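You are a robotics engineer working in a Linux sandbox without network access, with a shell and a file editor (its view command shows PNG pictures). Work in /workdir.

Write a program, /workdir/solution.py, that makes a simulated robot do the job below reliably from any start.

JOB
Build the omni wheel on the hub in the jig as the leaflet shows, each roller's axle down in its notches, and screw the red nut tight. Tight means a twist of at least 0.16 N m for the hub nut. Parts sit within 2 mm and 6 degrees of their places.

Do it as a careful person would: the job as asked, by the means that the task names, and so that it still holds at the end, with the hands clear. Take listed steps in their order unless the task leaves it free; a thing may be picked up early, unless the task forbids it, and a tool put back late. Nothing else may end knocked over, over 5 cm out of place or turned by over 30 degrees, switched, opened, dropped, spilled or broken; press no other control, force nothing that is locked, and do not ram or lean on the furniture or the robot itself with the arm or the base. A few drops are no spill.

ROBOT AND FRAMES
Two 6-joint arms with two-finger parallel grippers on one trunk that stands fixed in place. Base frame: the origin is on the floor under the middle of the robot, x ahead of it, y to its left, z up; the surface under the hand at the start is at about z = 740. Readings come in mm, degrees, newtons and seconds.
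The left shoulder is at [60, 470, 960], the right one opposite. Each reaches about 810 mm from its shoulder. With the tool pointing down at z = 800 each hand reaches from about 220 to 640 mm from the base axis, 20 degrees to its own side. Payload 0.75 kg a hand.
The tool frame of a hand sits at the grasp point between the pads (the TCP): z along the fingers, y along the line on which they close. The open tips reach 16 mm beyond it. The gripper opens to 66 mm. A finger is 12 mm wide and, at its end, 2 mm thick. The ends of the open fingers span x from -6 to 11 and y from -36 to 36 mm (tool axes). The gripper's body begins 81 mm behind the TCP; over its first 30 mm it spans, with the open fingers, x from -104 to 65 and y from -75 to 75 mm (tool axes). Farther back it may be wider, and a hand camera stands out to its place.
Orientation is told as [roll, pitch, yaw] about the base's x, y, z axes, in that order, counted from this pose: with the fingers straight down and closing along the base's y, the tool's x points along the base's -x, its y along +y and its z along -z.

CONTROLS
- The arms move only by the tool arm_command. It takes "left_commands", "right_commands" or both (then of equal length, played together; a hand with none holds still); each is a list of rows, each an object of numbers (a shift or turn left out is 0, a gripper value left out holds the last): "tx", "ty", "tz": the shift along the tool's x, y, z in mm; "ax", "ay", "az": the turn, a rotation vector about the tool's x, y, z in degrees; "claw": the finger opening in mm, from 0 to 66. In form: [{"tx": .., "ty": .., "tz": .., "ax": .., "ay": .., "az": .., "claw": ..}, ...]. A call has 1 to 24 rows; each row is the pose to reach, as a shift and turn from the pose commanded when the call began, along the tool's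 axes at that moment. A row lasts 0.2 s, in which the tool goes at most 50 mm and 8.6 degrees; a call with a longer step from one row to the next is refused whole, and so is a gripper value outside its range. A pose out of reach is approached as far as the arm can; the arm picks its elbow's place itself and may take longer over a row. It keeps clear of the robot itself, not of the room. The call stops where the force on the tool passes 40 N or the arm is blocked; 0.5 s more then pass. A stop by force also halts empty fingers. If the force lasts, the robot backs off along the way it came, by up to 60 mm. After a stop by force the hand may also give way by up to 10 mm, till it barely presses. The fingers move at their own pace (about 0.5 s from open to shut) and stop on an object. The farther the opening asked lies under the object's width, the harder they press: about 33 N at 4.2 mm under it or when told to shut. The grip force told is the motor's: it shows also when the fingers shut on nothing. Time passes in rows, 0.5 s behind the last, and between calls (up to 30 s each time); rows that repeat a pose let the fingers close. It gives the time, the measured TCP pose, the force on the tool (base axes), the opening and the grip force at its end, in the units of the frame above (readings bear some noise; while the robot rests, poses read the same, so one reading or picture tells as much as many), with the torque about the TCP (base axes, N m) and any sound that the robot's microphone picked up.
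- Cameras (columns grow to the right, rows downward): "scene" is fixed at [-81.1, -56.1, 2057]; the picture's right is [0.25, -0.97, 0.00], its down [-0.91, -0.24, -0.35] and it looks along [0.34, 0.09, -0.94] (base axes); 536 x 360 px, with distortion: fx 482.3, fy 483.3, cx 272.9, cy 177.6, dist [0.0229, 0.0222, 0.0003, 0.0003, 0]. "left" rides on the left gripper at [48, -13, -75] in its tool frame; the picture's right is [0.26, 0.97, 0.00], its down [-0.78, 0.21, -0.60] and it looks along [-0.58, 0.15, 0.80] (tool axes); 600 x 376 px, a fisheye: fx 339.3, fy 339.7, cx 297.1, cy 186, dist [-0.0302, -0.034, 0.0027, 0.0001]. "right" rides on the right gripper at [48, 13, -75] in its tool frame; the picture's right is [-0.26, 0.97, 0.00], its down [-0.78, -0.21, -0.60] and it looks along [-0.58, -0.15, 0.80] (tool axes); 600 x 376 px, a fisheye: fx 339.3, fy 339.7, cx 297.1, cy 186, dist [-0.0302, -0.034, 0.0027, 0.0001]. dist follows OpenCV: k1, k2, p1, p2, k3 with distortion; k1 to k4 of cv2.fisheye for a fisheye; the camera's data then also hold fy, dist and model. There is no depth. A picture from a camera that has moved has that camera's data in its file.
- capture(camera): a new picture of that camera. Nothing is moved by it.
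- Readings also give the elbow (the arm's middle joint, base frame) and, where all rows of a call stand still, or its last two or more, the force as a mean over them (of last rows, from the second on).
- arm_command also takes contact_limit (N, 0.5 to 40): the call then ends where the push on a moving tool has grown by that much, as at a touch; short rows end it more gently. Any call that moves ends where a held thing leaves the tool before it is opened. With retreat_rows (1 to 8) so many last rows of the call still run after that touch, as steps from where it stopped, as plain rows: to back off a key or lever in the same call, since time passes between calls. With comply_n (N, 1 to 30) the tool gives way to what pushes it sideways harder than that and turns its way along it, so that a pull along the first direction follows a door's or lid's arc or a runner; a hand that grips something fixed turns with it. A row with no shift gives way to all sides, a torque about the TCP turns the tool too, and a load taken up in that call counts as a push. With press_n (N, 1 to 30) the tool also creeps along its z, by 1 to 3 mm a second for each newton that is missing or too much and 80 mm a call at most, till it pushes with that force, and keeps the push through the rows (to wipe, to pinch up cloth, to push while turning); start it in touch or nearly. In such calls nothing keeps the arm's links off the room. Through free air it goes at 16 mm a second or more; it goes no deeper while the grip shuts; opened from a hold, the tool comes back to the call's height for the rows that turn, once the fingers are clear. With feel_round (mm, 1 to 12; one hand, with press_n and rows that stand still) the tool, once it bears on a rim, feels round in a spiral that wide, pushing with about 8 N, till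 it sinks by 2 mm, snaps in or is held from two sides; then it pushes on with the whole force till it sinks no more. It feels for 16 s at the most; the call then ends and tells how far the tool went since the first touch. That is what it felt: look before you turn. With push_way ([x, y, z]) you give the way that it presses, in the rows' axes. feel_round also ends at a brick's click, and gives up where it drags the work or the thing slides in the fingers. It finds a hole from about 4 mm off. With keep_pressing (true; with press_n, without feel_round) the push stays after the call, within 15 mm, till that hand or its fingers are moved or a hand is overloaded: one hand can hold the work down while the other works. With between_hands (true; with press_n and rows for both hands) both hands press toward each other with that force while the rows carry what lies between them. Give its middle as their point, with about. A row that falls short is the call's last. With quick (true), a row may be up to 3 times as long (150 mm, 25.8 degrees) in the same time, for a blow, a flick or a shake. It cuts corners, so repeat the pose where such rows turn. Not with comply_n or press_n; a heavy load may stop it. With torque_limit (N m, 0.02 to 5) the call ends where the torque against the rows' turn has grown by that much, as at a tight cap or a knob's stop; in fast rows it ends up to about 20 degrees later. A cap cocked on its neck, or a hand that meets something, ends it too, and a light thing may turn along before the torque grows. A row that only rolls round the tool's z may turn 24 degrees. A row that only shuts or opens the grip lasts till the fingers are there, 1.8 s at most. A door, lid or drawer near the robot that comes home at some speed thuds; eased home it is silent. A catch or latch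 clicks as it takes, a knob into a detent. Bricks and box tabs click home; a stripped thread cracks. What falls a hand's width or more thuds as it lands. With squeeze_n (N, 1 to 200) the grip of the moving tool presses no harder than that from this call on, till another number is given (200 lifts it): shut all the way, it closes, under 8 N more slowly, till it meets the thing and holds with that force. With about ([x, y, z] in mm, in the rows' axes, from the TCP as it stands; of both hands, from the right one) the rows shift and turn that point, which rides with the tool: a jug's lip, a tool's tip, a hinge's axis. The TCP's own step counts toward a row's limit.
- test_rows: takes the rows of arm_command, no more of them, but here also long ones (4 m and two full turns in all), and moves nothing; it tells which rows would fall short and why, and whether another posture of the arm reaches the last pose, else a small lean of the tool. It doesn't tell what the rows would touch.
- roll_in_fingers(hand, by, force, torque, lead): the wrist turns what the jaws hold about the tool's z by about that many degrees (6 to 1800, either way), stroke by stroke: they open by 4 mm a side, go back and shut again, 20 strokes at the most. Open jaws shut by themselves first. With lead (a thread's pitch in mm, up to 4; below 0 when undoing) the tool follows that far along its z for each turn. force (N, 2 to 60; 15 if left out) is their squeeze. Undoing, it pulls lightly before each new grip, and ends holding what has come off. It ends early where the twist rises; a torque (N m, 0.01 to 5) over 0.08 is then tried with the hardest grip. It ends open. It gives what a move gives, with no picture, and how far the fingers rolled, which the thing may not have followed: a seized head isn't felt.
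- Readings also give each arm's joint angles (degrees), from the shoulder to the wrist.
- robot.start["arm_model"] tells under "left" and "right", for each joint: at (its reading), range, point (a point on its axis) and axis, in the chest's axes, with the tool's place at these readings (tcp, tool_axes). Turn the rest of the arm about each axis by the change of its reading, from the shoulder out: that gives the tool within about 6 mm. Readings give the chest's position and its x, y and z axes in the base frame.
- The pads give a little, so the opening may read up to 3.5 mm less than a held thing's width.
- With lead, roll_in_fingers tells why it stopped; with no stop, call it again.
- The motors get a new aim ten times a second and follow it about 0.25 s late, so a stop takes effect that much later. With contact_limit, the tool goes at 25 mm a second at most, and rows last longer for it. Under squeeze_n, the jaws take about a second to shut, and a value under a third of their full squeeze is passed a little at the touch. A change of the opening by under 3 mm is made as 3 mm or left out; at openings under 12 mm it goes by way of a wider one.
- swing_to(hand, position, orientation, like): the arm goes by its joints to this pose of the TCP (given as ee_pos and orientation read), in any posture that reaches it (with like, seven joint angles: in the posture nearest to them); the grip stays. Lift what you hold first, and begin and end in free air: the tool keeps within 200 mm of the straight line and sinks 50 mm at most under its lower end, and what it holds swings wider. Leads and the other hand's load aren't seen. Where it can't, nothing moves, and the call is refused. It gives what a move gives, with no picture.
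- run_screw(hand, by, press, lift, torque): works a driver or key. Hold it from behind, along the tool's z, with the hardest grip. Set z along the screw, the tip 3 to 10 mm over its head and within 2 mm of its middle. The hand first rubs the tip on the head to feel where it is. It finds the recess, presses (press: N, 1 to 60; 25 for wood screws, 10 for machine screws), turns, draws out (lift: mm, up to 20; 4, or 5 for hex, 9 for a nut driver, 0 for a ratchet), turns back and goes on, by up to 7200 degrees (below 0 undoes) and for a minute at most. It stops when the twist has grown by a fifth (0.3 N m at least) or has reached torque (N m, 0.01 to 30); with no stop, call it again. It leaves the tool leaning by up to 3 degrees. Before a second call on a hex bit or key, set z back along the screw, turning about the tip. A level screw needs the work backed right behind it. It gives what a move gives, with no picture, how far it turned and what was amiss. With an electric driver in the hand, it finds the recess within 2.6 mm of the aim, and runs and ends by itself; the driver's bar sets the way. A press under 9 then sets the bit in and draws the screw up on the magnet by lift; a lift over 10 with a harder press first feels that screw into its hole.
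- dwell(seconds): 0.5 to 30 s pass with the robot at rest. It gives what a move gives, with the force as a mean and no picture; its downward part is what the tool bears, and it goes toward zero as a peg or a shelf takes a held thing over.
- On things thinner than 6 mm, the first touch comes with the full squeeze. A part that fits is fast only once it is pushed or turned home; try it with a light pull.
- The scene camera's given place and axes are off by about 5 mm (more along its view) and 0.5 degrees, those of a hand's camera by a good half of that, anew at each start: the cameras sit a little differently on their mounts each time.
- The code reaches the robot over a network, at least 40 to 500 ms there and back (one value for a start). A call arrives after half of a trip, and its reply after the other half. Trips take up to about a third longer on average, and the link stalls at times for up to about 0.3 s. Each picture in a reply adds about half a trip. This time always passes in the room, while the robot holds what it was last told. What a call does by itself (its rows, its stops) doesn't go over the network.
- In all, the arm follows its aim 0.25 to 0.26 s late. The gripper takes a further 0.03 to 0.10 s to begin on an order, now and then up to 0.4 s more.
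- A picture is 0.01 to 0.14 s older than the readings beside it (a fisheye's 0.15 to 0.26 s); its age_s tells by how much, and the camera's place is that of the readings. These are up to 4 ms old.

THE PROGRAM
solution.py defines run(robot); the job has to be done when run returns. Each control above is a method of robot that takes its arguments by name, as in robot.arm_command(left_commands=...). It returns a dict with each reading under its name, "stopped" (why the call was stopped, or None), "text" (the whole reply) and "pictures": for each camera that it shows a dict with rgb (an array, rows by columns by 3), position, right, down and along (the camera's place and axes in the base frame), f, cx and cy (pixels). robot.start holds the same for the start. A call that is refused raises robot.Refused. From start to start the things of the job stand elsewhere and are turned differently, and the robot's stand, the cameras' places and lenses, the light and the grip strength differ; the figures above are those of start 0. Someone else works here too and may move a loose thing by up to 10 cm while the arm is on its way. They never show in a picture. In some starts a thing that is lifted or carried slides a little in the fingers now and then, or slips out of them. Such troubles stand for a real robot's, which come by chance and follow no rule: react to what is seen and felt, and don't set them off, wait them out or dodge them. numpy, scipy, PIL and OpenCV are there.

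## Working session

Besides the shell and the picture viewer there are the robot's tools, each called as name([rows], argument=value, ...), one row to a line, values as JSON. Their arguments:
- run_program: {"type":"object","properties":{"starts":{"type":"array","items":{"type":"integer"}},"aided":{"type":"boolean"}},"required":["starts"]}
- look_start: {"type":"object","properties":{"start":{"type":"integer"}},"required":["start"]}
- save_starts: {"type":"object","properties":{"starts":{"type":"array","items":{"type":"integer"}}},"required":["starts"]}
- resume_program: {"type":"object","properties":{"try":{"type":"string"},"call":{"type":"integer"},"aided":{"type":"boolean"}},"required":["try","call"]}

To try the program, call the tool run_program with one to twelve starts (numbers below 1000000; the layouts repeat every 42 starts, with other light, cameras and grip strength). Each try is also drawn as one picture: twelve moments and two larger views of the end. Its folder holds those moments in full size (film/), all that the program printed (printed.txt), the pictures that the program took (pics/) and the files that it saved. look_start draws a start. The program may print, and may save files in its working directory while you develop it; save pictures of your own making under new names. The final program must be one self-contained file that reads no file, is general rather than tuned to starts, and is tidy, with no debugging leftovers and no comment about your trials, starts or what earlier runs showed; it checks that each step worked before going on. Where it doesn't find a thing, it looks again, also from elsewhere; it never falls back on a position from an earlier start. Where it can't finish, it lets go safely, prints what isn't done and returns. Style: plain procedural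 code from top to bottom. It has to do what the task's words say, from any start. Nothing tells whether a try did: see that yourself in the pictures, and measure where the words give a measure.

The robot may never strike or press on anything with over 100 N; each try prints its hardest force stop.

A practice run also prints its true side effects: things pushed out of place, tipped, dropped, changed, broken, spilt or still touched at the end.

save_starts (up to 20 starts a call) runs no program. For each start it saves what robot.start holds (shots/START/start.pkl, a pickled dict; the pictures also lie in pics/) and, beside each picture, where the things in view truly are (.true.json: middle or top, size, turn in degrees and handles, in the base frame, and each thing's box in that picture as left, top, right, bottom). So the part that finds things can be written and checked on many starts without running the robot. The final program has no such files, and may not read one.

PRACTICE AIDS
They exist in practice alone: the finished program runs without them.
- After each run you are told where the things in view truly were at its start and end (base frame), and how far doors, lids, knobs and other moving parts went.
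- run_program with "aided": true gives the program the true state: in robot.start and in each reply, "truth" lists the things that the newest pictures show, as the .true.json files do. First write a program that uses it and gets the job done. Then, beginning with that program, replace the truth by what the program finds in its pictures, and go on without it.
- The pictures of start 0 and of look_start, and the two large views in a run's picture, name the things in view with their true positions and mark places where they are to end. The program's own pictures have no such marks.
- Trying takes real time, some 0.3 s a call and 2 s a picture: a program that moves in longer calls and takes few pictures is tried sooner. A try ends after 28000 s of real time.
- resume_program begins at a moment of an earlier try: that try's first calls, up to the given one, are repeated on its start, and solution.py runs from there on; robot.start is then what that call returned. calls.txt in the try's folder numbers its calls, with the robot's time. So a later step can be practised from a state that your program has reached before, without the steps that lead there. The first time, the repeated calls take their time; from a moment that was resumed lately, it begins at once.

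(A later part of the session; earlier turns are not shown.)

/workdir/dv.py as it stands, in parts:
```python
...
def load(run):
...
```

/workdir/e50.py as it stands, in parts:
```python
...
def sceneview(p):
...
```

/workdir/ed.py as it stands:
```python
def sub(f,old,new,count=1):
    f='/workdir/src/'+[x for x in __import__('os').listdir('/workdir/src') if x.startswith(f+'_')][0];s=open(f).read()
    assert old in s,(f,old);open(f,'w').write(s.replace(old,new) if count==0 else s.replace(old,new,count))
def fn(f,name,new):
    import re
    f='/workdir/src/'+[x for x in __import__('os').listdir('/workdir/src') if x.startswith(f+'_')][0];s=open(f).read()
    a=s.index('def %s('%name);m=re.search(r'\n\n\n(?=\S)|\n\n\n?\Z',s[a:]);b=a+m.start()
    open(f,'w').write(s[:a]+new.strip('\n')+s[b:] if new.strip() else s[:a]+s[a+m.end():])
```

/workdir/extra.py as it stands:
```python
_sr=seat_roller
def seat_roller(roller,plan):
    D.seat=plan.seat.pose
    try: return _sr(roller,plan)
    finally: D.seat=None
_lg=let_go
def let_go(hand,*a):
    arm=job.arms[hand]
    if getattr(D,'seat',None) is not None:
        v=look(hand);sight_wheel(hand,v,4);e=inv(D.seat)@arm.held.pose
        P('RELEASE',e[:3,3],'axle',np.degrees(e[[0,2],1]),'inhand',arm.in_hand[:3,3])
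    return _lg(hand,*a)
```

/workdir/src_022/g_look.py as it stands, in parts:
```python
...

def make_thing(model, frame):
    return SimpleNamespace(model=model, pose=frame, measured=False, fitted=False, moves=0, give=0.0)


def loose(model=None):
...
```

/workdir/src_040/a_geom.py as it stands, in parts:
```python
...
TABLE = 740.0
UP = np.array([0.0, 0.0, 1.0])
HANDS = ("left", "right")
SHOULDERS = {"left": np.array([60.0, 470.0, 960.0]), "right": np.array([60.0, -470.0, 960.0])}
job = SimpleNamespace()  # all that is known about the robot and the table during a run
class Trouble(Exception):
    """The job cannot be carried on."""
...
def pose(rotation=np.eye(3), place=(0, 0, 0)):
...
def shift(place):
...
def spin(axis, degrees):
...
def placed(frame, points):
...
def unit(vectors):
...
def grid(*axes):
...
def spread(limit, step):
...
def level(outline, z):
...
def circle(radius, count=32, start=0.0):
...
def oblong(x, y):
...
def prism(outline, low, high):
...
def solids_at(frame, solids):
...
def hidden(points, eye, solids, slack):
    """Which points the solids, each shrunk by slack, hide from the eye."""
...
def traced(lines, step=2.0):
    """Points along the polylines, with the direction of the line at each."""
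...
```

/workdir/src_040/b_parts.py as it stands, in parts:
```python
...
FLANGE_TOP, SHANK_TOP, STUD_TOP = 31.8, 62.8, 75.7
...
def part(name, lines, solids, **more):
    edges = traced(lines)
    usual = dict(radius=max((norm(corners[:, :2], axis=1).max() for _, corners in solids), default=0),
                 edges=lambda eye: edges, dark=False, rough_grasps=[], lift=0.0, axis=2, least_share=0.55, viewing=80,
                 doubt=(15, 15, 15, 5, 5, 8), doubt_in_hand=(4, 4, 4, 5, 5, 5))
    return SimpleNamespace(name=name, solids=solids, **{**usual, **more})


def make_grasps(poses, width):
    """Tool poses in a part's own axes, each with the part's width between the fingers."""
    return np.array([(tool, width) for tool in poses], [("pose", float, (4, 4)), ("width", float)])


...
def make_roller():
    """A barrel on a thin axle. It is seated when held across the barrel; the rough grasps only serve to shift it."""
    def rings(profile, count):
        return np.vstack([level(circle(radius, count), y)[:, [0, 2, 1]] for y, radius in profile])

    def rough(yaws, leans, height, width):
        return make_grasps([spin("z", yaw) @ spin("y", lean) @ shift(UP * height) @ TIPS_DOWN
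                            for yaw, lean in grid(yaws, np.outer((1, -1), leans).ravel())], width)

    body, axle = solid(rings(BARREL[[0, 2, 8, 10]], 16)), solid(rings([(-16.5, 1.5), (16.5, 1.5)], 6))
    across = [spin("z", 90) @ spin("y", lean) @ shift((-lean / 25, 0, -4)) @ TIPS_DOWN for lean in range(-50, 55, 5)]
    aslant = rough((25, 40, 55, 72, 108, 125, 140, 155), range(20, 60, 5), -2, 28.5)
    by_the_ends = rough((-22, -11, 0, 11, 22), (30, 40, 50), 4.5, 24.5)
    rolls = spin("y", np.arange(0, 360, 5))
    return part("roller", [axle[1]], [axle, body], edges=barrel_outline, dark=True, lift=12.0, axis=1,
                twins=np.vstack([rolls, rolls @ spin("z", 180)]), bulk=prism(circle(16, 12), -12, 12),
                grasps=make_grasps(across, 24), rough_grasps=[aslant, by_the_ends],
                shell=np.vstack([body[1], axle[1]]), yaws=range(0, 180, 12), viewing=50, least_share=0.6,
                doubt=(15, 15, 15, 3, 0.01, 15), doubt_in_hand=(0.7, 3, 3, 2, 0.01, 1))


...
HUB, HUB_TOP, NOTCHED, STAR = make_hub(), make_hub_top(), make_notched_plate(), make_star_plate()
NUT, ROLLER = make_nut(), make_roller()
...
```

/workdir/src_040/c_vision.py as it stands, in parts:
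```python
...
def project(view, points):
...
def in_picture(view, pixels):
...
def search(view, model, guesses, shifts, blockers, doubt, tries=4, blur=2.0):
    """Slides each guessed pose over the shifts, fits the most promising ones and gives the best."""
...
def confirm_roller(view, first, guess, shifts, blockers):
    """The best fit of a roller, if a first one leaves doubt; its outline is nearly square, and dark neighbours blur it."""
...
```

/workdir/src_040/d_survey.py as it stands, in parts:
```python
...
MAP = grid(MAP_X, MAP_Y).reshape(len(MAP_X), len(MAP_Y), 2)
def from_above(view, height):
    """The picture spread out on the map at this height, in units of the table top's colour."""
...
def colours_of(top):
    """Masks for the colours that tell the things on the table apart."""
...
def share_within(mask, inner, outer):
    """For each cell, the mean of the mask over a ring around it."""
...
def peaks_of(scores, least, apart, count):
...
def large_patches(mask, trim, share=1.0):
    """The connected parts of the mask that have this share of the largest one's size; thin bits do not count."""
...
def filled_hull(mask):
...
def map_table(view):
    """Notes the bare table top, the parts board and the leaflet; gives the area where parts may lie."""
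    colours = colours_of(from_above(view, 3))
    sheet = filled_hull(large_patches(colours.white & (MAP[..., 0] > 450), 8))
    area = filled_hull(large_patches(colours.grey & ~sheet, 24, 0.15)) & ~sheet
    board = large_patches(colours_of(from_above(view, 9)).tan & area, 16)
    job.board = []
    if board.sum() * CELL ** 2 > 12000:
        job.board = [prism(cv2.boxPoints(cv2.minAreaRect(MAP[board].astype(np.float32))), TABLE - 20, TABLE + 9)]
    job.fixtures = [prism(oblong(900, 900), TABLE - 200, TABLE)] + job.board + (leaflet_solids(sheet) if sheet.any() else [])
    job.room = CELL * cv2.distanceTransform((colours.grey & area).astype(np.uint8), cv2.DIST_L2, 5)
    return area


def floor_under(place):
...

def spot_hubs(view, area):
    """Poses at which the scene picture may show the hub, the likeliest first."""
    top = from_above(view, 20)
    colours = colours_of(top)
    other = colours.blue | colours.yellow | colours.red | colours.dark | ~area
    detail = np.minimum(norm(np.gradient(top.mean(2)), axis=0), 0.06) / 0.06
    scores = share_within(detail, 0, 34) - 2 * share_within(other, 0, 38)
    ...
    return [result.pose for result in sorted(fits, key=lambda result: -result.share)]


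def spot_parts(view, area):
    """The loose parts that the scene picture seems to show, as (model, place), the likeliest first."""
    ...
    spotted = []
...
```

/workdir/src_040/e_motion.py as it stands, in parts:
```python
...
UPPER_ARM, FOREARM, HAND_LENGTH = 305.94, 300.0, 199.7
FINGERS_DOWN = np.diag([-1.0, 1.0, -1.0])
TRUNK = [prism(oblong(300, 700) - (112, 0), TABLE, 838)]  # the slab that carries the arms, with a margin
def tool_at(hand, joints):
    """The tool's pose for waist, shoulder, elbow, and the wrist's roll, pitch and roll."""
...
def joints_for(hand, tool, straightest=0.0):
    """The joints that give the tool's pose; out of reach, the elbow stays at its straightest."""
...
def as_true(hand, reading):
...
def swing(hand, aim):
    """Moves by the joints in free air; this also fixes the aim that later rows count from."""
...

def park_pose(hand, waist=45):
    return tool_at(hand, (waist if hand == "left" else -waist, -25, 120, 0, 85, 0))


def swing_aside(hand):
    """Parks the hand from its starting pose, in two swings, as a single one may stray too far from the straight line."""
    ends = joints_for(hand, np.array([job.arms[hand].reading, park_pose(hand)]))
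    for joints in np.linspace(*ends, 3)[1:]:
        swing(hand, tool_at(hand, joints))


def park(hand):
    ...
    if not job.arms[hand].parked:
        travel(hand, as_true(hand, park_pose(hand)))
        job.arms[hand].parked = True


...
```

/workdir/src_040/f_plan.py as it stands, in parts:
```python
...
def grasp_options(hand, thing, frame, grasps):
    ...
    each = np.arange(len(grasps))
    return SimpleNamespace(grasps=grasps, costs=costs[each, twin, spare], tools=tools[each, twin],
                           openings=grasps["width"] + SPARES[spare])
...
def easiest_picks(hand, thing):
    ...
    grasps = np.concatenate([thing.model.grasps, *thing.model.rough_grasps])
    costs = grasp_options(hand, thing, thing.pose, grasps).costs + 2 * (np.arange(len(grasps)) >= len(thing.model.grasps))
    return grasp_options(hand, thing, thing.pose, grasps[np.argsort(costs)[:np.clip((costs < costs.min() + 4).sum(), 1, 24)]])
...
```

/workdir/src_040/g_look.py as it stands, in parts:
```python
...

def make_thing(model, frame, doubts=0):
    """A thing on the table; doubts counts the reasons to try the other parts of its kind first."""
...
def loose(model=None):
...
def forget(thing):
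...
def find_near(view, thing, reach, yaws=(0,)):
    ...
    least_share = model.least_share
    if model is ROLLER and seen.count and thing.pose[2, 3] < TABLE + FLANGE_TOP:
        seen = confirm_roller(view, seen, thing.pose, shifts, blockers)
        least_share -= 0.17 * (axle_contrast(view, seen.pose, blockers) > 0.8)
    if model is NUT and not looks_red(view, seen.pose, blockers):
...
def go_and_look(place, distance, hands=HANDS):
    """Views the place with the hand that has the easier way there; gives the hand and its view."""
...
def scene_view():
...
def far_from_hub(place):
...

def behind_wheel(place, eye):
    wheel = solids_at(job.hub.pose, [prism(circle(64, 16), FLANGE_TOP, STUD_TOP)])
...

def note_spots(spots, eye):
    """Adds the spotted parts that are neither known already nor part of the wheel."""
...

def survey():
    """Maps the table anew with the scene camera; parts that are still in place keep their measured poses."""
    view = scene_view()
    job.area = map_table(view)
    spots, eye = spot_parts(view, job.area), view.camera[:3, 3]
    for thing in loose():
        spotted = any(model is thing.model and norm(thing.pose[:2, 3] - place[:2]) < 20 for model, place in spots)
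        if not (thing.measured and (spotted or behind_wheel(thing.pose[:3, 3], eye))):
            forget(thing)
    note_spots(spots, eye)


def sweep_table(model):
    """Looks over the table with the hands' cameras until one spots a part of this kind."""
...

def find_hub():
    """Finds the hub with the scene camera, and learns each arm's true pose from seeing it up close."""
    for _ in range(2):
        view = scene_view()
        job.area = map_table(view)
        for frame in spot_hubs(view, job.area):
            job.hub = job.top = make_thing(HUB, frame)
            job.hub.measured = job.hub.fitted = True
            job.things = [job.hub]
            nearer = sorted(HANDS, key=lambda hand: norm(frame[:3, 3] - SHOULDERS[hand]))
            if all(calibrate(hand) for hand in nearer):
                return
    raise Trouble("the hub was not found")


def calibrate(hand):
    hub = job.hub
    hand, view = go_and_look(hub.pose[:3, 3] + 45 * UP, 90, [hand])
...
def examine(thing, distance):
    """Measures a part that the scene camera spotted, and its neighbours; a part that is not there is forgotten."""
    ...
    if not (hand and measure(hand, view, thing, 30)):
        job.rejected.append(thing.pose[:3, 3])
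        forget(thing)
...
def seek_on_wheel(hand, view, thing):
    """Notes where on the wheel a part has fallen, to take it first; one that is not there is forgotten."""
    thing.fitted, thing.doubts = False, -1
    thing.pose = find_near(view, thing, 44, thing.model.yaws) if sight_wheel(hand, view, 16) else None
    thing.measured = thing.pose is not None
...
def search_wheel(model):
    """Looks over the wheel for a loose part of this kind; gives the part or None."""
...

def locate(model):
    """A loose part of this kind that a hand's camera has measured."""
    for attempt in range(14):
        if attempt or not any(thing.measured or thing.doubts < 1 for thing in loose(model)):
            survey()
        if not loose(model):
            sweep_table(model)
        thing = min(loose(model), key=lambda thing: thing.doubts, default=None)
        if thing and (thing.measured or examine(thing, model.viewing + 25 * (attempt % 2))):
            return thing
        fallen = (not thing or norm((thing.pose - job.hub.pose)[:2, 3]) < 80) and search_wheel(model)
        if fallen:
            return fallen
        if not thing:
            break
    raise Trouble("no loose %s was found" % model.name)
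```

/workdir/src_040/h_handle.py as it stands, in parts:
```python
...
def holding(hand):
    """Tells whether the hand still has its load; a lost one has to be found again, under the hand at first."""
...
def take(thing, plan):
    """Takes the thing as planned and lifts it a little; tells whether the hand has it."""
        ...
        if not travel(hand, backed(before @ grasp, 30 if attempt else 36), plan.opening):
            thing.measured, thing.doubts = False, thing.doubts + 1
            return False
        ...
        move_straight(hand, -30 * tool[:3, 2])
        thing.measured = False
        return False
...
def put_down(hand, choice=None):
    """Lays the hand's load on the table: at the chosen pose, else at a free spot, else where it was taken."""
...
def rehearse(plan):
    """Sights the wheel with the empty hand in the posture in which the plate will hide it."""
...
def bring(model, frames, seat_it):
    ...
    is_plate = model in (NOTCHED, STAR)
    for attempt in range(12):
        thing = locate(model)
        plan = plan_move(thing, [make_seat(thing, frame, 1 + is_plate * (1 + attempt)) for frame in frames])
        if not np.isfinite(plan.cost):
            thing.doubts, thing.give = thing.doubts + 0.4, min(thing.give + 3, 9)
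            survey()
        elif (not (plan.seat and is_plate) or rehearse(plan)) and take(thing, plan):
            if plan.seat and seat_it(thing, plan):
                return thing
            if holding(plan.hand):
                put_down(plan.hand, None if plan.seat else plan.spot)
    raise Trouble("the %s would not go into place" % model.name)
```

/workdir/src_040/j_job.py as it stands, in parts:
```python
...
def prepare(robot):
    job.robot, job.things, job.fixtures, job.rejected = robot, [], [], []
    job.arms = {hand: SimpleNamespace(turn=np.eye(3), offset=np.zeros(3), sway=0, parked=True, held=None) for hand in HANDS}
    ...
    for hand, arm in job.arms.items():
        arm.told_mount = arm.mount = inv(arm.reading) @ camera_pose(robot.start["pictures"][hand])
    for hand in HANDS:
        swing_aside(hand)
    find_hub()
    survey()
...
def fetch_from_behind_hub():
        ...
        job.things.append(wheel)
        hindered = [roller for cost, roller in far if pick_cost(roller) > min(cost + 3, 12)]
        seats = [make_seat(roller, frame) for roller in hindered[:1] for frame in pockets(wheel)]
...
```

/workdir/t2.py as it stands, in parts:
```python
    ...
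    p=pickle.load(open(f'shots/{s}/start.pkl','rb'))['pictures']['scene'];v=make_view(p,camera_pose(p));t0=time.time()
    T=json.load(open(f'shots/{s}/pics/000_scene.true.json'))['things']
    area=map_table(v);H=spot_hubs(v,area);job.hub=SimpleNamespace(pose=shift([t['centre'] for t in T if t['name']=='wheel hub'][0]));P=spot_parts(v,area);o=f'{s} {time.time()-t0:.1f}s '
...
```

View /workdir/v/a.png

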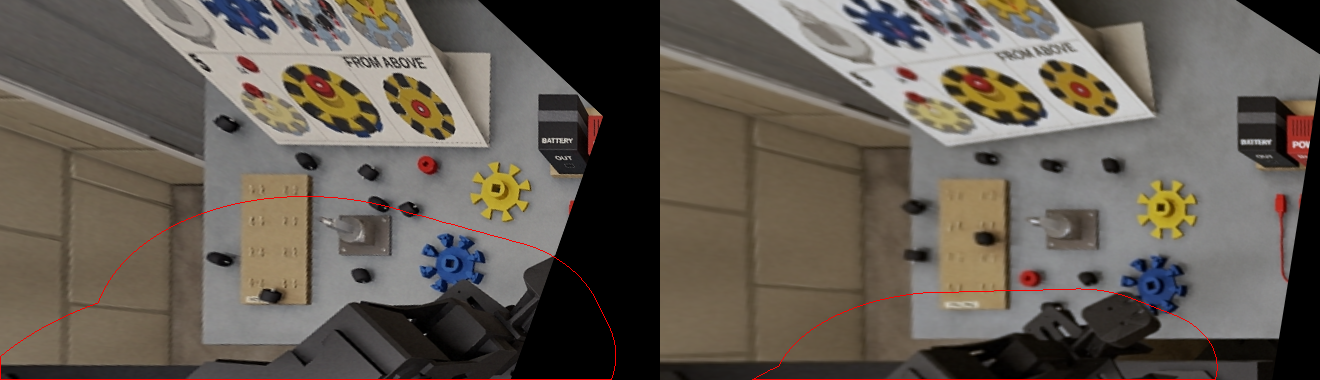

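```bash
cd /workdir && cat > p60.py <<'EOF'
exec(open('ed.py').read())
# ---- parking
fn('e','park_pose','''
def park_pose(hand, eye):
    """The pose, up and aside, in which the arm hides the least of the table from the eye."""
    def shadow(waist):
        tool = tool_at(hand, (waist, *FOLDED))
        elbow = placed(shift(SHOULDERS[hand]) @ spin("z", waist) @ spin("y", FOLDED[0]), UP * UPPER_ARM)
        balls = traced([np.array([SHOULDERS[hand], elbow, tool[:3, 3] + UP * HAND_LENGTH, tool[:3, 3]])], 50)[0] - eye
        return (sights @ balls.T > np.sqrt((norm(balls, axis=1) ** 2 - 80 ** 2).clip(0))).any(1).sum()

    sights = unit(level(grid(np.arange(200, 700, 20), spread(450, 20)), TABLE) - eye)
    return tool_at(hand, (min(np.sign(SHOULDERS[hand][1]) * np.array([45, 70, 90]), key=shadow), *FOLDED))
''')
sub('e','''FINGERS_DOWN =''','''FOLDED = (-25, 120, 0, 85, 0)  # the joints of a parked arm, from the shoulder on
FINGERS_DOWN =''')
fn('e','swing_aside','''
def swing_aside(hand):
    """Parks the hand from its starting pose, in several swings, as a single one may stray too far from the straight line."""
    ends = joints_for(hand, np.array([job.arms[hand].reading, job.arms[hand].berth]))
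    for joints in np.linspace(*ends, 4)[1:]:
        swing(hand, tool_at(hand, joints))
''')
sub('e','as_true(hand, park_pose(hand))','as_true(hand, job.arms[hand].berth)')
sub('j','''robot.start["pictures"][hand])
    for hand in HANDS:
''','''robot.start["pictures"][hand])
        arm.berth = park_pose(hand, robot.start["pictures"]["scene"]["position"])
    for hand in HANDS:
''')
sub('j','job.rejected = robot','job.letdowns = robot')

# ---- grasps with a risk
sub('b','dark=False, rough_grasps=[], lift','dark=False, rough_grasps=[], lift')
fn('b','make_grasps','''
def make_grasps(poses, width, risk=0.0):
    """Tool poses in a part's own axes, each with the part's width between the fingers and a cost for its risk."""
    return np.array([(tool, width, risk) for tool in poses], [("pose", float, (4, 4)), ("width", float), ("risk", float)])
''')
sub('b','''    def rough(yaws, leans, height, width):''','''    def rough(yaws, leans, height, width, risk):''')
sub('b','''np.outer((1, -1), leans).ravel())], width)''','''np.outer((1, -1), leans).ravel())], width, risk)''')
sub('b','''range(20, 60, 5), -2, 28.5)
    by_the_ends = rough((-22, -11, 0, 11, 22), (30, 40, 50), 4.5, 24.5)
''','''range(20, 60, 5), -2, 28.5, 1.0)
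    by_the_axle = rough((-16, -8, 0, 8, 16), (30, 40, 50), -2, 31.5, 1.0)
    by_the_ends = [rough(yaws, (30, 40, 50), 4.5, 24.5, risk) for yaws, risk in (((-8, 0, 8), 1.5), ((-20, 20), 7.0))]
''')
sub('b','rough_grasps=[aslant, by_the_ends]','rough_grasps=[aslant, by_the_axle, *by_the_ends]')
sub('f','''costs=costs[each, twin, spare], tools''','''costs=costs[each, twin, spare] + grasps["risk"], tools''')
sub('f','''grasps).costs + 2 * (np.arange(len(grasps)) >= len(thing.model.grasps))''','''grasps).costs''')
sub('j','min(cost + 3, 12)','min(cost + 3, 9)')

# ---- the map
fn('d','spot_hubs','''
def within_reach(choose, reach):
    """The cells within reach of either shoulder or of both, as choose is np.minimum or np.maximum."""
    return choose(*[norm(MAP - shoulder[:2], axis=2) for shoulder in SHOULDERS.values()]) < reach


def spot_hubs(view):
    """Poses at which the picture may show the hub, the likeliest first."""
    top = from_above(view, 20)
    colours = colours_of(top)
    other = colours.blue | colours.yellow | colours.red | ~job.area
    detail = np.minimum(norm(np.gradient(top.mean(2)), axis=0), 0.06) / 0.06
    scores = (share_within(detail, 0, 34) - share_within(2 * other + colours.dark, 0, 38)) * within_reach(np.maximum, 830)
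    fits = [search(view, HUB, shift((*place, TABLE)) @ spin("z", np.arange(0, 180, 7.5)), grid(spread(24, 2), spread(24, 2), [0]),
                   [], (10, 10, 0.5, 0.2, 0.2, 10), tries=2, blur=0.8) for place in peaks_of(scores, 0.05, 50, 8)]
    return [result.pose for result in sorted(fits, key=lambda result: -result.share)]


def out_of_sight(view, places):
    """Which places on the table lie outside the view, or behind the fingers, the leaflet, the jig or the wheel."""
    solids = [prism(oblong(43, 53), 0, 12), prism(circle(31, 12), 0, FLANGE_TOP), prism(circle(14, 12), 0, STUD_TOP)]
    if job.top is not job.hub:
        solids += [prism(circle(63, 16), FLANGE_TOP, FLANGE_TOP + 24), prism(circle(19, 12), FLANGE_TOP, STUD_TOP + 14)]
    points = level(places.reshape(-1, 2), TABLE + 12)
    covered = hidden(points, view.camera[:3, 3], solids_at(job.hub.pose, solids) + view.blockers + job.fixtures, -2)
    return (covered | ~in_picture(view, project(view, points))).reshape(places.shape[:-1])
''')
fn('d','spot_parts','''
def spot_parts(view):
    """The loose parts that the picture seems to show, as (model, place), the likeliest first."""
    low, high, shown = colours_of(from_above(view, 6)), colours_of(from_above(view, 12)), ~out_of_sight(view, MAP)
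    nearness = np.interp(norm(MAP - job.hub.pose[:2, 3], axis=2), (370, 420, 470, 480), (1, 0.6, 0.5, 0))
    nearness *= within_reach(np.minimum, 810) & (job.area | filled_hull(large_patches(low.grey & shown, 24, 0.15)))
    spotted = []
    for model, mask, inner, outer, count in ((NOTCHED, low.blue, 48, 68, 2), (STAR, low.yellow, 48, 68, 2),
                                             (NUT, low.red, 15, 24, 3), (ROLLER, high.dark, 11, 24, 11)):
        around = share_within(low.grey | low.tan, outer, outer + 8)
        scores = (share_within(mask & shown, 0, inner) - 0.5 * share_within(mask, outer, outer + 8)) * (around > 0.4) * nearness
        spotted += [(model, np.r_[place, floor_under(place) + model.lift]) for place in peaks_of(scores, 0.3, 1.8 * inner, count)]
    return spotted
''')
sub('d','''    """Notes the bare table top, the parts board and the leaflet; gives the area where parts may lie."""''','''    """Notes the area where parts may lie, the bare table top in it, the parts board and the leaflet."""''')
sub('d','''    area = filled_hull(large_patches(colours.grey & ~sheet''','''    job.area = filled_hull(large_patches(colours.grey & ~sheet''')
sub('d','.tan & area, 16)','.tan & job.area, 16)')
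sub('d','''(colours.grey & area).astype(np.uint8), cv2.DIST_L2, 5)
    return area
''','''(colours.grey & job.area).astype(np.uint8), cv2.DIST_L2, 5)
''')

# ---- looking
fn('g','make_thing','''
def make_thing(model, frame):
    return SimpleNamespace(model=model, pose=frame, measured=False, fitted=False, moves=0, give=0.0)
''')
fn('g','behind_wheel','''
def on_wheel(thing):
    return thing.pose[2, 3] > TABLE + FLANGE_TOP


def doubts(thing):
    """How many reasons there are to try the other parts of its kind first."""
    place = thing.pose[:3, 3]
    return sum(norm(place - other) < 24 for other in job.letdowns) + 1.5 * far_from_hub(place) - 3 * on_wheel(thing)
''')
fn('g','note_spots','''
def note_spots(spots):
    """Adds the spotted parts that are not known yet."""
    for model, place in spots:
        if all(norm(thing.pose[:2, 3] - place[:2]) > 22 for thing in loose(model)):
            job.things.append(make_thing(model, shift(place)))
''')
fn('g','survey','''
def survey():
    """Maps the table anew with the scene camera; parts that are still in place, or out of its sight, are kept as they are."""
    view = scene_view()
    map_table(view)
    spots = spot_parts(view)
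    for thing in loose():
        spotted = any(model is thing.model and norm(thing.pose[:2, 3] - place[:2]) < 20 for model, place in spots)
        if not (thing.measured and spotted or on_wheel(thing) or out_of_sight(view, thing.pose[:2, 3])):
            forget(thing)
    note_spots(spots)
''')
fn('g','sweep_table','''
def sweep_table(model, start):
    """Looks for parts of this kind with the hands' cameras, all round the hub from this bearing on."""
    for step in circle(1, 6, start) * (120, 210):
        for arm in job.arms.values():
            arm.turn, arm.offset = arm.at_wheel
        hand, view = go_and_look(np.r_[job.hub.pose[:2, 3] + step, TABLE], 170)
        if hand:
            note_spots([spot for spot in spot_parts(view) if spot[0] is model])
''')
fn('g','find_hub','''
def find_hub():
    """Finds the hub with the scene camera, else with a hand's, and learns each arm's true pose from seeing it up close."""
    view = scene_view()
    map_table(view)
    for place in (None, (440, 0, TABLE), (440, 140, TABLE), (440, -140, TABLE)):
        view = go_and_look(np.array(place), 220)[1] if place else view
        for frame in spot_hubs(view) if view else ():
            job.hub = job.top = make_thing(HUB, frame)
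            job.hub.measured = job.hub.fitted = True
            job.things = [job.hub]
            if all(calibrate(hand) for hand in sorted(HANDS, key=lambda hand: norm(frame[:3, 3] - SHOULDERS[hand]))):
                return
            for arm in job.arms.values():
                arm.turn, arm.offset = np.eye(3), np.zeros(3)
    raise Trouble("the hub was not found")
''')
sub('g','job.rejected.append(thing.pose[:3, 3])','job.letdowns.append(thing.pose[:3, 3])')
sub('g','''    """Notes where on the wheel a part has fallen, to take it first; one that is not there is forgotten."""
    thing.fitted, thing.doubts = False, -1
''','''    """Notes where on the wheel a part has fallen; one that is not there is forgotten."""
    thing.fitted = False
''')
sub('g','''    if model is ROLLER and seen.count and thing.pose[2, 3] < TABLE + FLANGE_TOP:
        seen = confirm_roller(view, seen, thing.pose, shifts, blockers)
''','''    if model is ROLLER and seen.count:
        sure = confirm_roller(view, seen, thing.pose, shifts, blockers)
        seen = seen if on_wheel(thing) and not sure.count else sure
''')
fn('g','locate','''
def locate(model):
    """A loose part of this kind that a hand's camera has measured; each round looks harder and accepts more doubt."""
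    for effort, limit in enumerate((1, 3, np.inf, np.inf, np.inf)):
        if effort:
            survey()
        if effort > 1:
            if not any(on_wheel(thing) for thing in loose(model)):
                search_wheel(model)
            sweep_table(model, 20 * effort)
        for thing in sorted(loose(model), key=doubts)[:None if effort else 1]:
            if doubts(thing) < limit:
                if thing.measured or examine(thing, model.viewing + 25 * (effort % 2)):
                    return thing
                fallen = norm((thing.pose - job.hub.pose)[:2, 3]) < 80 and search_wheel(model)
                if fallen:
                    return fallen
    raise Trouble("no loose %s was found" % model.name)
''')
sub('h','thing.measured, thing.doubts = False, thing.doubts + 1','thing.measured = False')
sub('h','''        if not np.isfinite(plan.cost):
            thing.doubts, thing.give = thing.doubts + 0.4, min(thing.give + 3, 9)
            survey()
        elif (not (plan.seat and is_plate) or rehearse(plan)) and take(thing, plan):
            if plan.seat and seat_it(thing, plan):
                return thing
            if holding(plan.hand):
                put_down(plan.hand, None if plan.seat else plan.spot)
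''','''        place = thing.pose[:3, 3]
        if not np.isfinite(plan.cost):
            thing.give = min(thing.give + 3, 9)
        elif (not (plan.seat and is_plate) or rehearse(plan)) and take(thing, plan):
            if plan.seat and seat_it(thing, plan):
                return thing
            if holding(plan.hand):
                put_down(plan.hand, None if plan.seat else plan.spot)
            continue
        job.letdowns.append(place)
''')
EOF
python3 p60.py && grep -n "rejected\|\.doubts\|behind_wheel\|park_pose" src/*.py; python3 -c "exec(open('dv.py').read())"
```

```text
src/e_motion.py:163:def park_pose(hand, eye):
src/j_job.py:9:        arm.berth = park_pose(hand, robot.start["pictures"]["scene"]["position"])
```

```bash
cd /workdir && sed -i 's/    for attempt in range(12):\n        thing = locate/XX/' src/h_handle.py && python3 - <<'EOF'
exec(open('ed.py').read())
sub('h','''    for attempt in range(12):
        thing = locate''','''    for attempt in range(16):
        thing = locate''')
import json
for s in (0,2016,2058,9,2025):
    T=json.load(open(f'shots/{s}/pics/000_scene.true.json'))
    T=T if isinstance(T,list) else T.get('things',T)
    print(s,[(t['name'][:8],t.get('centre') or t.get('middle')) for t in T][:7])
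print(T[0])
EOF
cat > e61.py <<'EOF'
from dv import *
import json,os
from e50 import sceneview
def truth(start):
    out={}
    for s in os.listdir('shots'):
        if int(s)%42==start%42:
            for c in('scene','left','right'):
                for t in json.load(open(f'shots/{s}/pics/000_{c}.true.json')): out.setdefault(t['name'],t)
    return out
if __name__=='__main__':
  seen=set()
  for r in sorted(glob.glob('runs/0[2-9]*'))[::-1]:
    st=int(r.split('start')[-1])
    ps=sorted((p for p in glob.glob(r+'/pics/*scene.png') if '/000_' not in p),key=lambda p:int(p.split('/')[-1].split('_')[0]))
    if st in seen or not ps or int(ps[0].split('/')[-1].split('_')[0])>8: continue
    seen.add(st);T=truth(st);hub=[t for n,t in T.items() if 'hub' in n and 'nut' not in n][0]
    v=sceneview(ps[0]);map_table(v);H=spot_hubs(v)
    rank=[k for k,h in enumerate(H) if norm(h[:2,3]-hub['centre'][:2])<25]
    if not rank: print(st,'NO HUB',hub['centre'],[h[:2,3] for h in H]);continue
    job.hub=job.top=make_thing(HUB,H[rank[0]]);off=H[rank[0]][:2,3]-hub['centre'][:2]
    S=spot_parts(v);key={ROLLER.name:'roller',NUT.name:'nut',STAR.name:'star',NOTCHED.name:'notch'};miss=[];used=set()
    for n,t in T.items():
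        for m,k in key.items():
            if k in n:
                hit=[i for i,(mm,p) in enumerate(S) if mm.name==m and norm(p[:2]-off-t['centre'][:2])<18]
                used|=set(hit)
                if not hit: miss.append((n,t['centre'][:2]))
    print(st,'rank',rank[0],'of',len(H),'miss',miss,'false',[(m.name,p[:2].astype(int).tolist(),int(far_from_hub(p))) for i,(m,p) in enumerate(S) if i not in used and not far_from_hub(p)],flush=True)
EOF
time python3 e61.py
```

```text
0 [('notched ', [354.0, -203.0, 747.0]), ('star pla', [511.0, -94.0, 748.0]), ('rubber r', [399.0, 320.0, 752.0]), ('rubber r', [576.0, 162.0, 752.0]), ('rubber r', [362.0, -50.0, 752.0]), ('rubber r', [278.0, 309.0, 752.0]), ('rubber r', [307.0, -5.0, 752.0])]
2016 [('notched ', [354.0, -203.0, 747.0]), ('star pla', [511.0, -94.0, 748.0]), ('rubber r', [399.0, 320.0, 752.0]), ('rubber r', [576.0, 162.0, 752.0]), ('rubber r', [362.0, -50.0, 752.0]), ('rubber r', [278.0, 310.0, 752.0]), ('rubber r', [307.0, -5.0, 752.0])]
2058 [('notched ', [354.0, -203.0, 747.0]), ('star pla', [511.0, -94.0, 748.0]), ('rubber r', [399.0, 320.0, 752.0]), ('rubber r', [576.0, 162.0, 752.0]), ('rubber r', [362.0, -50.0, 752.0]), ('rubber r', [278.0, 309.0, 752.0]), ('rubber r', [307.0, -5.0, 752.0])]
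9 [('notched ', [376.0, -243.0, 747.0]), ('star pla', [549.0, -228.0, 748.0]), ('rubber r', [378.0, -89.0, 752.0]), ('rubber r', [636.0, 30.0, 752.0]), ('rubber r', [466.0, 68.0, 752.0]), ('rubber r', [422.0, 267.0, 752.0]), ('rubber r', [445.0, -128.0, 752.0])]
2025 [('notched ', [376.0, -243.0, 747.0]), ('star pla', [549.0, -228.0, 748.0]), ('rubber r', [378.0, -89.0, 752.0]), ('rubber r', [636.0, 29.0, 752.0]), ('rubber r', [466.0, 68.0, 752.0]), ('rubber r', [422.0, 267.0, 752.0]), ('rubber r', [445.0, -128.0, 752.0])]
{'name': 'notched plate', 'centre': [376.0, -243.0, 747.0], 'size': [117.0, 117.0, 15.0], 'yaw': -118.0, 'tilt': 0, 'foot_top_z': [740.0, 755.0], 'box': [345, 184, 389, 226]}Traceback (most recent call last):
  File "/workdir/e61.py", line 17, in <module>
    seen.add(st);T=truth(st);hub=[t for n,t in T.items() if 'hub' in n and 'nut' not in n][0]
                   ~~~~~^^^^
  File "/workdir/e61.py", line 9, in truth
    for t in json.load(open(f'shots/{s}/pics/000_{c}.true.json')): out.setdefault(t['name'],t)
                                                                                  ~^^^^^^^^
TypeError: string indices must be integers, not 'str'

real	0m0.452s
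user	0m0.591s
sys	0m0.039s
```

```bash
cd /workdir && sed -i "s/true.json')): out/true.json'))['things']: out/" e61.py && python3 -c "
from e61 import *
print(list(truth(0)))" && time python3 e61.py
```

```text
['notched plate', 'star plate', 'rubber roller', 'hub nut', 'wheel hub', 'parts board', 'red lead', 'red plug', 'leaflet']
1017 rank 0 of 8 miss [] false [('roller', [642, 258], 0), ('roller', [466, 60], 0), ('roller', [424, 262], 0), ('roller', [638, 20], 0), ('roller', [336, 124], 0), ('roller', [446, -136], 0), ('roller', [622, -6], 0)]
1012 rank 0 of 8 miss [] false [('roller', [342, -198], 0), ('roller', [568, -246], 0), ('roller', [484, 148], 0), ('roller', [568, -124], 0), ('roller', [582, 6], 0), ('roller', [388, 136], 0), ('roller', [388, 156], 0), ('roller', [252, -332], 0), ('roller', [278, -206], 0)]
1010 rank 0 of 8 miss [] false [('roller', [576, 44], 0), ('roller', [480, -158], 0), ('roller', [552, -80], 0), ('roller', [492, -98], 0), ('roller', [304, 112], 0), ('roller', [380, 220], 0), ('roller', [288, -78], 0), ('roller', [378, 200], 0)]
205 rank 0 of 8 miss [] false [('roller', [304, 374], 0), ('roller', [458, -16], 0), ('roller', [262, 258], 0), ('roller', [376, -56], 0), ('roller', [464, 134], 0), ('roller', [388, 294], 0), ('roller', [258, 158], 0)]
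1018 rank 0 of 8 miss [] false [('roller', [614, 422], 0), ('roller', [460, 424], 0), ('roller', [574, 114], 0), ('roller', [364, 352], 0), ('roller', [444, 212], 0), ('roller', [484, 10], 0), ('roller', [472, 362], 0), ('roller', [470, 382], 0), ('roller', [484, 30], 0), ('roller', [486, -10], 0)]
1016 rank 0 of 8 miss [] false [('roller', [354, 374], 0), ('roller', [438, 370], 0), ('roller', [534, 228], 0), ('roller', [520, 170], 0), ('roller', [288, 112], 0), ('roller', [188, 108], 0), ('roller', [454, 256], 0), ('roller', [184, 12], 0), ('roller', [184, 54], 0), ('roller', [184, 32], 0)]
1015 rank 0 of 8 miss [] false [('roller', [462, 114], 0), ('roller', [658, 318], 0), ('roller', [526, 326], 0), ('roller', [378, 204], 0), ('roller', [526, 206], 0), ('roller', [632, 74], 0), ('roller', [292, 90], 0), ('roller', [696, -182], 0)]
1014 rank 0 of 8 miss [] false [('roller', [588, 126], 0), ('roller', [538, 398], 0), ('roller', [598, 40], 0), ('roller', [602, 302], 0), ('roller', [428, 412], 0), ('roller', [410, 180], 0), ('roller', [394, 76], 0)]
1013 rank 0 of 8 miss [] false [('roller', [566, 104], 0), ('roller', [382, 254], 0), ('roller', [412, -58], 0), ('roller', [684, 252], 0), ('roller', [414, -152], 0), ('roller', [322, 136], 0), ('roller', [506, 86], 0), ('roller', [684, 232], 0)]
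1011 rank 0 of 8 miss [] false [('roller', [638, 300], 0), ('roller', [504, -116], 0), ('roller', [618, 64], 0), ('roller', [322, 152], 0), ('roller', [502, 222], 0), ('roller', [394, 226], 0), ('roller', [358, 90], 0)]
1009 rank 0 of 8 miss [] false [('roller', [664, 222], 0), ('roller', [464, 250], 0), ('roller', [408, 254], 0), ('roller', [540, 54], 0), ('roller', [316, 84], 0), ('roller', [400, -44], 0), ('roller', [418, 172], 0)]
1008 rank 0 of 8 miss [] false [('roller', [642, 278], 0), ('roller', [522, 80], 0), ('roller', [272, 312], 0), ('roller', [570, 164], 0), ('roller', [358, -48], 0), ('roller', [416, 222], 0), ('roller', [302, -4], 0)]
41 rank 0 of 8 miss [] false [('roller', [566, -98], 0), ('roller', [556, -28], 0), ('roller', [406, 46], 0), ('roller', [508, 148], 0), ('roller', [310, 260], 0), ('roller', [304, -36], 0), ('roller', [304, 94], 0)]
40 rank 0 of 8 miss [] false [('roller', [502, 226], 0), ('roller', [610, 362], 0), ('roller', [514, 414], 0), ('roller', [384, 14], 0), ('roller', [350, 134], 0), ('roller', [382, 222], 0)]
39 rank 0 of 8 miss [] false [('roller', [500, 288], 0), ('roller', [508, 100], 0), ('roller', [280, -90], 0), ('roller', [504, 222], 0), ('roller', [332, 92], 0), ('roller', [566, 306], 0), ('roller', [372, 220], 0)]
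38 rank 0 of 8 miss [] false [('roller', [480, 204], 0), ('roller', [474, 104], 0), ('roller', [350, 224], 0), ('roller', [360, -28], 0), ('roller', [296, -78], 0), ('roller', [356, 146], 0)]
36 rank 0 of 8 miss [] false [('roller', [552, -60], 0), ('roller', [288, -142], 0), ('roller', [400, 214], 0), ('roller', [334, -14], 0), ('roller', [532, 18], 0), ('roller', [276, 30], 0)]
35 rank 0 of 8 miss [] false [('roller', [572, 116], 0), ('roller', [534, 2], 0), ('roller', [576, 54], 0), ('roller', [460, 310], 0), ('roller', [378, 306], 0), ('roller', [282, -108], 0), ('roller', [306, 82], 0)]
34 rank 0 of 8 miss [] false [('roller', [332, 386], 0), ('roller', [590, 72], 0), ('roller', [366, 20], 0), ('roller', [312, 286], 0), ('roller', [374, 176], 0), ('roller', [574, 126], 0), ('roller', [456, 190], 0)]
33 rank 0 of 8 miss [] false [('roller', [556, -20], 0), ('roller', [464, -142], 0), ('roller', [552, 214], 0), ('roller', [280, 124], 0), ('roller', [574, -94], 0), ('roller', [424, 138], 0), ('roller', [274, -10], 0)]
32 rank 0 of 8 miss [] false [('roller', [598, 336], 0), ('roller', [496, 370], 0), ('roller', [594, 166], 0), ('roller', [442, 388], 0), ('roller', [338, 22], 0), ('roller', [314, 174], 0), ('roller', [386, 378], 0)]
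97 rank 0 of 8 miss [] false [('roller', [622, 190], 0), ('roller', [436, 142], 0), ('roller', [340, 320], 0), ('roller', [572, 4], 0), ('roller', [634, 70], 0), ('roller', [416, 24], 0), ('roller', [562, 242], 0)]
96 rank 0 of 8 miss [] false [('roller', [310, 264], 0), ('roller', [594, 124], 0), ('roller', [530, 342], 0), ('roller', [424, 348], 0), ('roller', [644, 184], 0), ('roller', [362, 52], 0), ('roller', [398, -34], 0)]
93 rank 0 of 8 miss [] false [('roller', [646, 270], 0), ('roller', [426, 270], 0), ('roller', [470, 70], 0), ('roller', [642, 32], 0), ('roller', [450, -126], 0), ('roller', [340, 134], 0), ('roller', [626, 6], 0)]
92 rank 0 of 8 miss [] false [('roller', [356, 350], 0), ('roller', [290, 92], 0), ('roller', [522, 150], 0), ('roller', [458, 238], 0), ('roller', [534, 208], 0), ('roller', [440, 346], 0), ('roller', [204, 88], 0)]
90 rank 0 of 8 miss [] false [('roller', [602, 122], 0), ('roller', [612, 36], 0), ('roller', [550, 396], 0), ('roller', [614, 298], 0), ('roller', [424, 176], 0), ('roller', [438, 408], 0), ('roller', [408, 72], 0)]
88 rank 0 of 8 miss [] false [('roller', [560, -268], 0), ('roller', [384, 122], 0), ('roller', [336, -220], 0), ('roller', [480, 122], 0), ('roller', [574, -22], 0), ('roller', [560, -150], 0), ('roller', [278, -148], 0)]
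114 rank 0 of 8 miss [] false [('roller', [676, 254], 0), ('roller', [622, -38], 0), ('roller', [636, 66], 0), ('roller', [312, 208], 0), ('roller', [462, -156], 0), ('roller', [408, -114], 0), ('roller', [430, 78], 0), ('roller', [558, 312], 0)]
113 rank 0 of 8 miss [] false [('roller', [570, 194], 0), ('roller', [624, 190], 0), ('roller', [516, -6], 0), ('roller', [308, 322], 0), ('roller', [450, 238], 0), ('roller', [538, 376], 0), ('roller', [292, 196], 0), ('roller', [536, 356], 0), ('roller', [312, 302], 0)]
112 rank 0 of 8 miss [] false [('roller', [598, 276], 0), ('roller', [542, 266], 0), ('roller', [474, 268], 0), ('roller', [402, 46], 0), ('roller', [332, -100], 0), ('roller', [406, 220], 0), ('roller', [556, 124], 0)]
109 rank 0 of 8 miss [] false [('roller', [510, -172], 0), ('roller', [474, 220], 0), ('roller', [524, -42], 0), ('roller', [526, -104], 0), ('roller', [322, 36], 0), ('roller', [268, -38], 0)]
102 rank 0 of 8 miss [] false [('roller', [472, -54], 0), ('roller', [410, -66], 0), ('roller', [306, 98], 0), ('roller', [300, 44], 0), ('roller', [276, 286], 0), ('roller', [338, 166], 0), ('roller', [528, 170], 0), ('roller', [328, 352], 0)]
101 rank 0 of 8 miss [] false [('roller', [344, 192], 0), ('roller', [356, 6], 0), ('roller', [564, -10], 0), ('roller', [306, -20], 0), ('roller', [434, 50], 0), ('roller', [312, 140], 0), ('roller', [320, -100], 0)]
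31 rank 0 of 8 miss [] false [('roller', [572, 180], 0), ('roller', [568, 300], 0), ('roller', [356, 302], 0), ('roller', [444, 134], 0), ('roller', [296, 308], 0), ('roller', [286, -32], 0), ('roller', [428, 220], 0)]
30 rank 0 of 8 miss [] false [('roller', [674, 250], 0), ('roller', [624, -42], 0), ('roller', [410, -116], 0), ('roller', [636, 62], 0), ('roller', [314, 204], 0), ('roller', [464, -158], 0), ('roller', [432, 74], 0)]
28 rank 0 of 8 miss [] false [('roller', [592, 284], 0), ('roller', [536, 274], 0), ('roller', [470, 276], 0), ('roller', [552, 134], 0), ('roller', [404, 228], 0), ('roller', [332, -90], 0), ('roller', [400, 56], 0)]
25 rank 0 of 8 miss [] false [('roller', [518, -166], 0), ('roller', [480, 228], 0), ('roller', [530, -34], 0), ('roller', [534, -98], 0), ('roller', [272, -34], 0), ('roller', [328, 42], 0)]
24 rank 0 of 8 miss [] false [('roller', [554, -56], 0), ('roller', [530, 304], 0), ('roller', [460, 106], 0), ('roller', [552, 20], 0), ('roller', [268, -60], 0), ('roller', [328, 66], 0), ('roller', [280, 86], 0)]
23 rank 0 of 8 miss [] false [('roller', [534, 224], 0), ('roller', [558, -144], 0), ('roller', [394, 230], 0), ('roller', [552, 2], 0), ('roller', [340, -58], 0), ('roller', [268, 44], 0), ('roller', [406, -2], 0)]
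22 rank 0 of 8 miss [] false [('roller', [612, -100], 0), ('roller', [598, 216], 0), ('roller', [590, 104], 0), ('roller', [568, -12], 0), ('roller', [414, 16], 0), ('roller', [374, -32], 0), ('roller', [314, -76], 0)]
21 rank 0 of 8 miss [] false [('roller', [462, 292], 0), ('roller', [538, -34], 0), ('roller', [586, 216], 0), ('roller', [582, 106], 0), ('roller', [332, 324], 0), ('roller', [518, 102], 0), ('roller', [264, 194], 0)]
20 rank 0 of 8 miss [] false [('roller', [568, 280], 0), ('roller', [586, -148], 0), ('roller', [522, 66], 0), ('roller', [698, 212], 0), ('roller', [588, -46], 0), ('roller', [364, 166], 0), ('roller', [570, 132], 0)]
8 rank 0 of 8 miss [] false [('roller', [372, 378], 0), ('roller', [474, 262], 0), ('roller', [542, 176], 0), ('roller', [554, 236], 0), ('roller', [308, 116], 0), ('roller', [458, 376], 0), ('roller', [212, 110], 0), ('roller', [208, -78], 0), ('roller', [208, -176], 0), ('roller', [208, -124], 0)]
19 rank 0 of 8 miss [] false [('roller', [326, -18], 0), ('roller', [464, 66], 0), ('roller', [522, -76], 0), ('roller', [526, 250], 0), ('roller', [352, 106], 0), ('roller', [526, 112], 0), ('roller', [308, 202], 0), ('roller', [204, -94], 0), ('roller', [204, -16], 0), ('roller', [204, -74], 0)]
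18 rank 0 of 8 miss [] false [('roller', [404, -50], 0), ('roller', [294, 60], 0), ('roller', [468, -38], 0), ('roller', [270, 304], 0), ('roller', [300, 114], 0), ('roller', [522, 186], 0), ('roller', [330, 180], 0), ('roller', [192, -56], 0), ('roller', [194, -154], 0), ('roller', [194, 12], 0)]
15 rank 0 of 8 miss [] false [('roller', [558, 160], 0), ('roller', [628, 224], 0), ('roller', [502, 370], 0), ('roller', [388, 40], 0), ('roller', [422, 382], 0), ('roller', [408, 110], 0), ('roller', [496, 254], 0)]
14 rank 0 of 8 miss [] false [('roller', [536, -140], 0), ('roller', [480, -364], 0), ('roller', [554, 56], 0), ('roller', [294, 56], 0), ('roller', [574, -238], 0), ('roller', [404, -416], 0), ('roller', [312, -50], 0)]
12 rank 0 of 8 miss [] false [('roller', [608, 134], 0), ('roller', [546, 354], 0), ('roller', [658, 194], 0), ('roller', [436, 362], 0), ('roller', [318, 278], 0), ('roller', [404, -28], 0), ('roller', [370, 60], 0)]
11 rank 0 of 8 miss [] false [('roller', [622, 146], 0), ('roller', [620, 84], 0), ('roller', [628, -16], 0), ('roller', [494, 98], 0), ('roller', [402, 316], 0), ('roller', [516, 218], 0), ('roller', [370, -10], 0)]
10 rank 0 of 8 miss [] false [('roller', [622, 438], 0), ('roller', [464, 440], 0), ('roller', [576, 134], 0), ('roller', [366, 374], 0), ('roller', [476, 394], 0), ('roller', [448, 232], 0), ('roller', [486, 32], 0)]
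7 rank 0 of 8 miss [] false [('roller', [640, 304], 0), ('roller', [448, 104], 0), ('roller', [512, 314], 0), ('roller', [614, 62], 0), ('roller', [512, 192], 0), ('roller', [278, 80], 0), ('roller', [364, 192], 0)]
5 rank 0 of 8 miss [] false [('roller', [374, 264], 0), ('roller', [560, 104], 0), ('roller', [406, -148], 0), ('roller', [314, 144], 0), ('roller', [406, -46], 0), ('roller', [500, 76], 0)]
29 rank 0 of 8 miss [] false [('roller', [548, 380], 0), ('roller', [320, 324], 0), ('roller', [524, -2], 0), ('roller', [302, 196], 0), ('roller', [634, 190], 0), ('roller', [578, 194], 0), ('roller', [460, 236], 0)]
26 rank 0 of 8 miss [] false [('roller', [574, 280], 0), ('roller', [550, -118], 0), ('roller', [602, -4], 0), ('roller', [424, 264], 0), ('roller', [386, 144], 0), ('roller', [338, 40], 0), ('roller', [308, 176], 0)]
13 rank 0 of 8 miss [] false [('roller', [620, 178], 0), ('roller', [572, -8], 0), ('roller', [416, 12], 0), ('roller', [562, 226], 0), ('roller', [436, 128], 0), ('roller', [342, 304], 0), ('roller', [634, 58], 0)]
9 rank 0 of 8 miss [] false [('roller', [644, 274], 0), ('roller', [424, 274], 0), ('roller', [448, -122], 0), ('roller', [468, 74], 0), ('roller', [640, 36], 0), ('roller', [336, 136], 0), ('roller', [626, 10], 0)]
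17 rank 0 of 8 miss [] false [('roller', [348, 200], 0), ('roller', [320, 148], 0), ('roller', [576, -2], 0), ('roller', [444, 60], 0), ('roller', [366, 14], 0), ('roller', [314, -14], 0), ('roller', [330, -94], 0)]
58 rank 0 of 8 miss [] false [('roller', [616, -86], 0), ('roller', [604, 206], 0), ('roller', [616, -14], 0), ('roller', [546, 202], 0), ('roller', [524, 36], 0), ('roller', [386, -24], 0), ('roller', [318, -74], 0)]
4 rank 0 of 8 miss [] false [('roller', [570, -270], 0), ('roller', [392, 122], 0), ('roller', [570, -150], 0), ('roller', [488, 124], 0), ('roller', [584, -22], 0), ('roller', [344, -222], 0), ('roller', [284, -148], 0)]
27 rank 0 of 8 miss [] false [('roller', [728, 228], 0), ('roller', [568, 302], 0), ('roller', [664, 78], 0), ('roller', [580, 202], 0), ('roller', [388, 36], 0), ('roller', [360, 162], 0), ('roller', [540, 160], 0)]
16 rank 0 of 8 miss [] false [('roller', [622, -72], 0), ('roller', [614, 220], 0), ('roller', [556, 218], 0), ('roller', [622, 0], 0), ('roller', [394, -6], 0), ('roller', [532, 52], 0), ('roller', [324, -56], 0), ('roller', [278, -164], 0)]
6 rank 0 of 8 miss [] false [('roller', [608, 112], 0), ('roller', [428, 168], 0), ('roller', [442, 402], 0), ('roller', [620, 22], 0), ('roller', [552, 392], 0), ('roller', [620, 288], 0), ('roller', [410, 66], 0), ('roller', [616, 42], 0), ('roller', [414, 46], 0)]
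3 rank 0 of 8 miss [] false [('roller', [630, 320], 0), ('roller', [610, 80], 0), ('roller', [498, -102], 0), ('roller', [312, 166], 0), ('roller', [350, 104], 0), ('roller', [384, 242], 0), ('roller', [492, 238], 0), ('roller', [498, 372], 0), ('roller', [478, 372], 0)]
2 rank 0 of 8 miss [] false [('roller', [574, 40], 0), ('roller', [490, -104], 0), ('roller', [552, -82], 0), ('roller', [646, 196], 0), ('roller', [480, -164], 0), ('roller', [378, 208], 0), ('roller', [306, 96], 0)]
1 rank 0 of 8 miss [] false [('roller', [460, 258], 0), ('roller', [660, 234], 0), ('roller', [536, 64], 0), ('roller', [402, 264], 0), ('roller', [414, 182], 0), ('roller', [314, 92], 0), ('roller', [400, -36], 0)]
0 rank 0 of 8 miss [] false [('roller', [642, 272], 0), ('roller', [524, 74], 0), ('roller', [278, 308], 0), ('roller', [420, 220], 0), ('roller', [570, 158], 0), ('roller', [304, -4], 0), ('roller', [358, -50], 0)]
real	3m9.644s
user	3m31.764s
sys	0m7.399s
```

```bash
cd /workdir && python3 - <<'EOF'
exec(open('ed.py').read())
sub('d','high.dark, 11, 24, 11)','high.dark, 11, 24, 15)')
s=open('e61.py').read()
s=s.replace("out.setdefault(t['name'],t)","""
                    if not any(u['name']==t['name'] and norm(np.array(u['centre'])-t['centre'])<8 for u in out.values()): out[t['name']+str(len(out))]=t""")
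s=s.replace("print(st,'rank'","if miss or rank[0] or any(i not in used and not far_from_hub(p) for i,(m,p) in enumerate(S)): print(st,'rank'").replace("(m.name,p[:2].astype(int).tolist(),int(far_from_hub(p)))","p[:2].astype(int).tolist()")
open('e61.py','w').write(s)
EOF
time python3 e61.py; python3 mk.py 0 13
```

```text
1012 rank 0 of 8 miss [('rubber roller5', [281.0, -138.0])] false [[252, -332], [278, -206], [272, -154], [486, 128]]
1010 rank 0 of 8 miss [] false [[288, -78], [646, 184], [308, 132], [572, 24]]
1018 rank 0 of 8 miss [] false [[484, 30], [486, -10], [570, 134], [458, -128], [446, 232]]
1016 rank 0 of 8 miss [] false [[184, 12], [184, 54], [184, 32], [186, -8], [186, 74], [188, -86], [188, -30]]
1015 rank 0 of 8 miss [] false [[696, -182]]
1013 rank 0 of 8 miss [('rubber roller8', [505.0, 73.0])] false [[506, 86], [684, 232]]
96 rank 0 of 8 miss [] false [[704, -64]]
114 rank 0 of 8 miss [] false [[558, 312], [538, 312], [578, 312], [496, 312]]
113 rank 0 of 8 miss [] false [[372, 378]]
102 rank 0 of 8 miss [] false [[328, 352]]
8 rank 0 of 8 miss [] false [[208, -78], [208, -176], [208, -124], [208, 0], [208, -26], [208, 160]]
19 rank 0 of 8 miss [] false [[204, -94], [204, -16], [204, -74], [204, 32], [204, -36], [204, -144]]
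18 rank 0 of 8 miss [] false [[192, -56], [194, -154], [194, 12], [194, 32], [194, -124], [194, -104], [194, -8]]
16 rank 0 of 8 miss [] false [[278, -164]]
6 rank 0 of 8 miss [] false [[364, -44], [540, 210]]
3 rank 0 of 8 miss [] false [[498, 372], [478, 372]]
real	3m6.860s
user	3m30.047s
sys	0m6.778s
```

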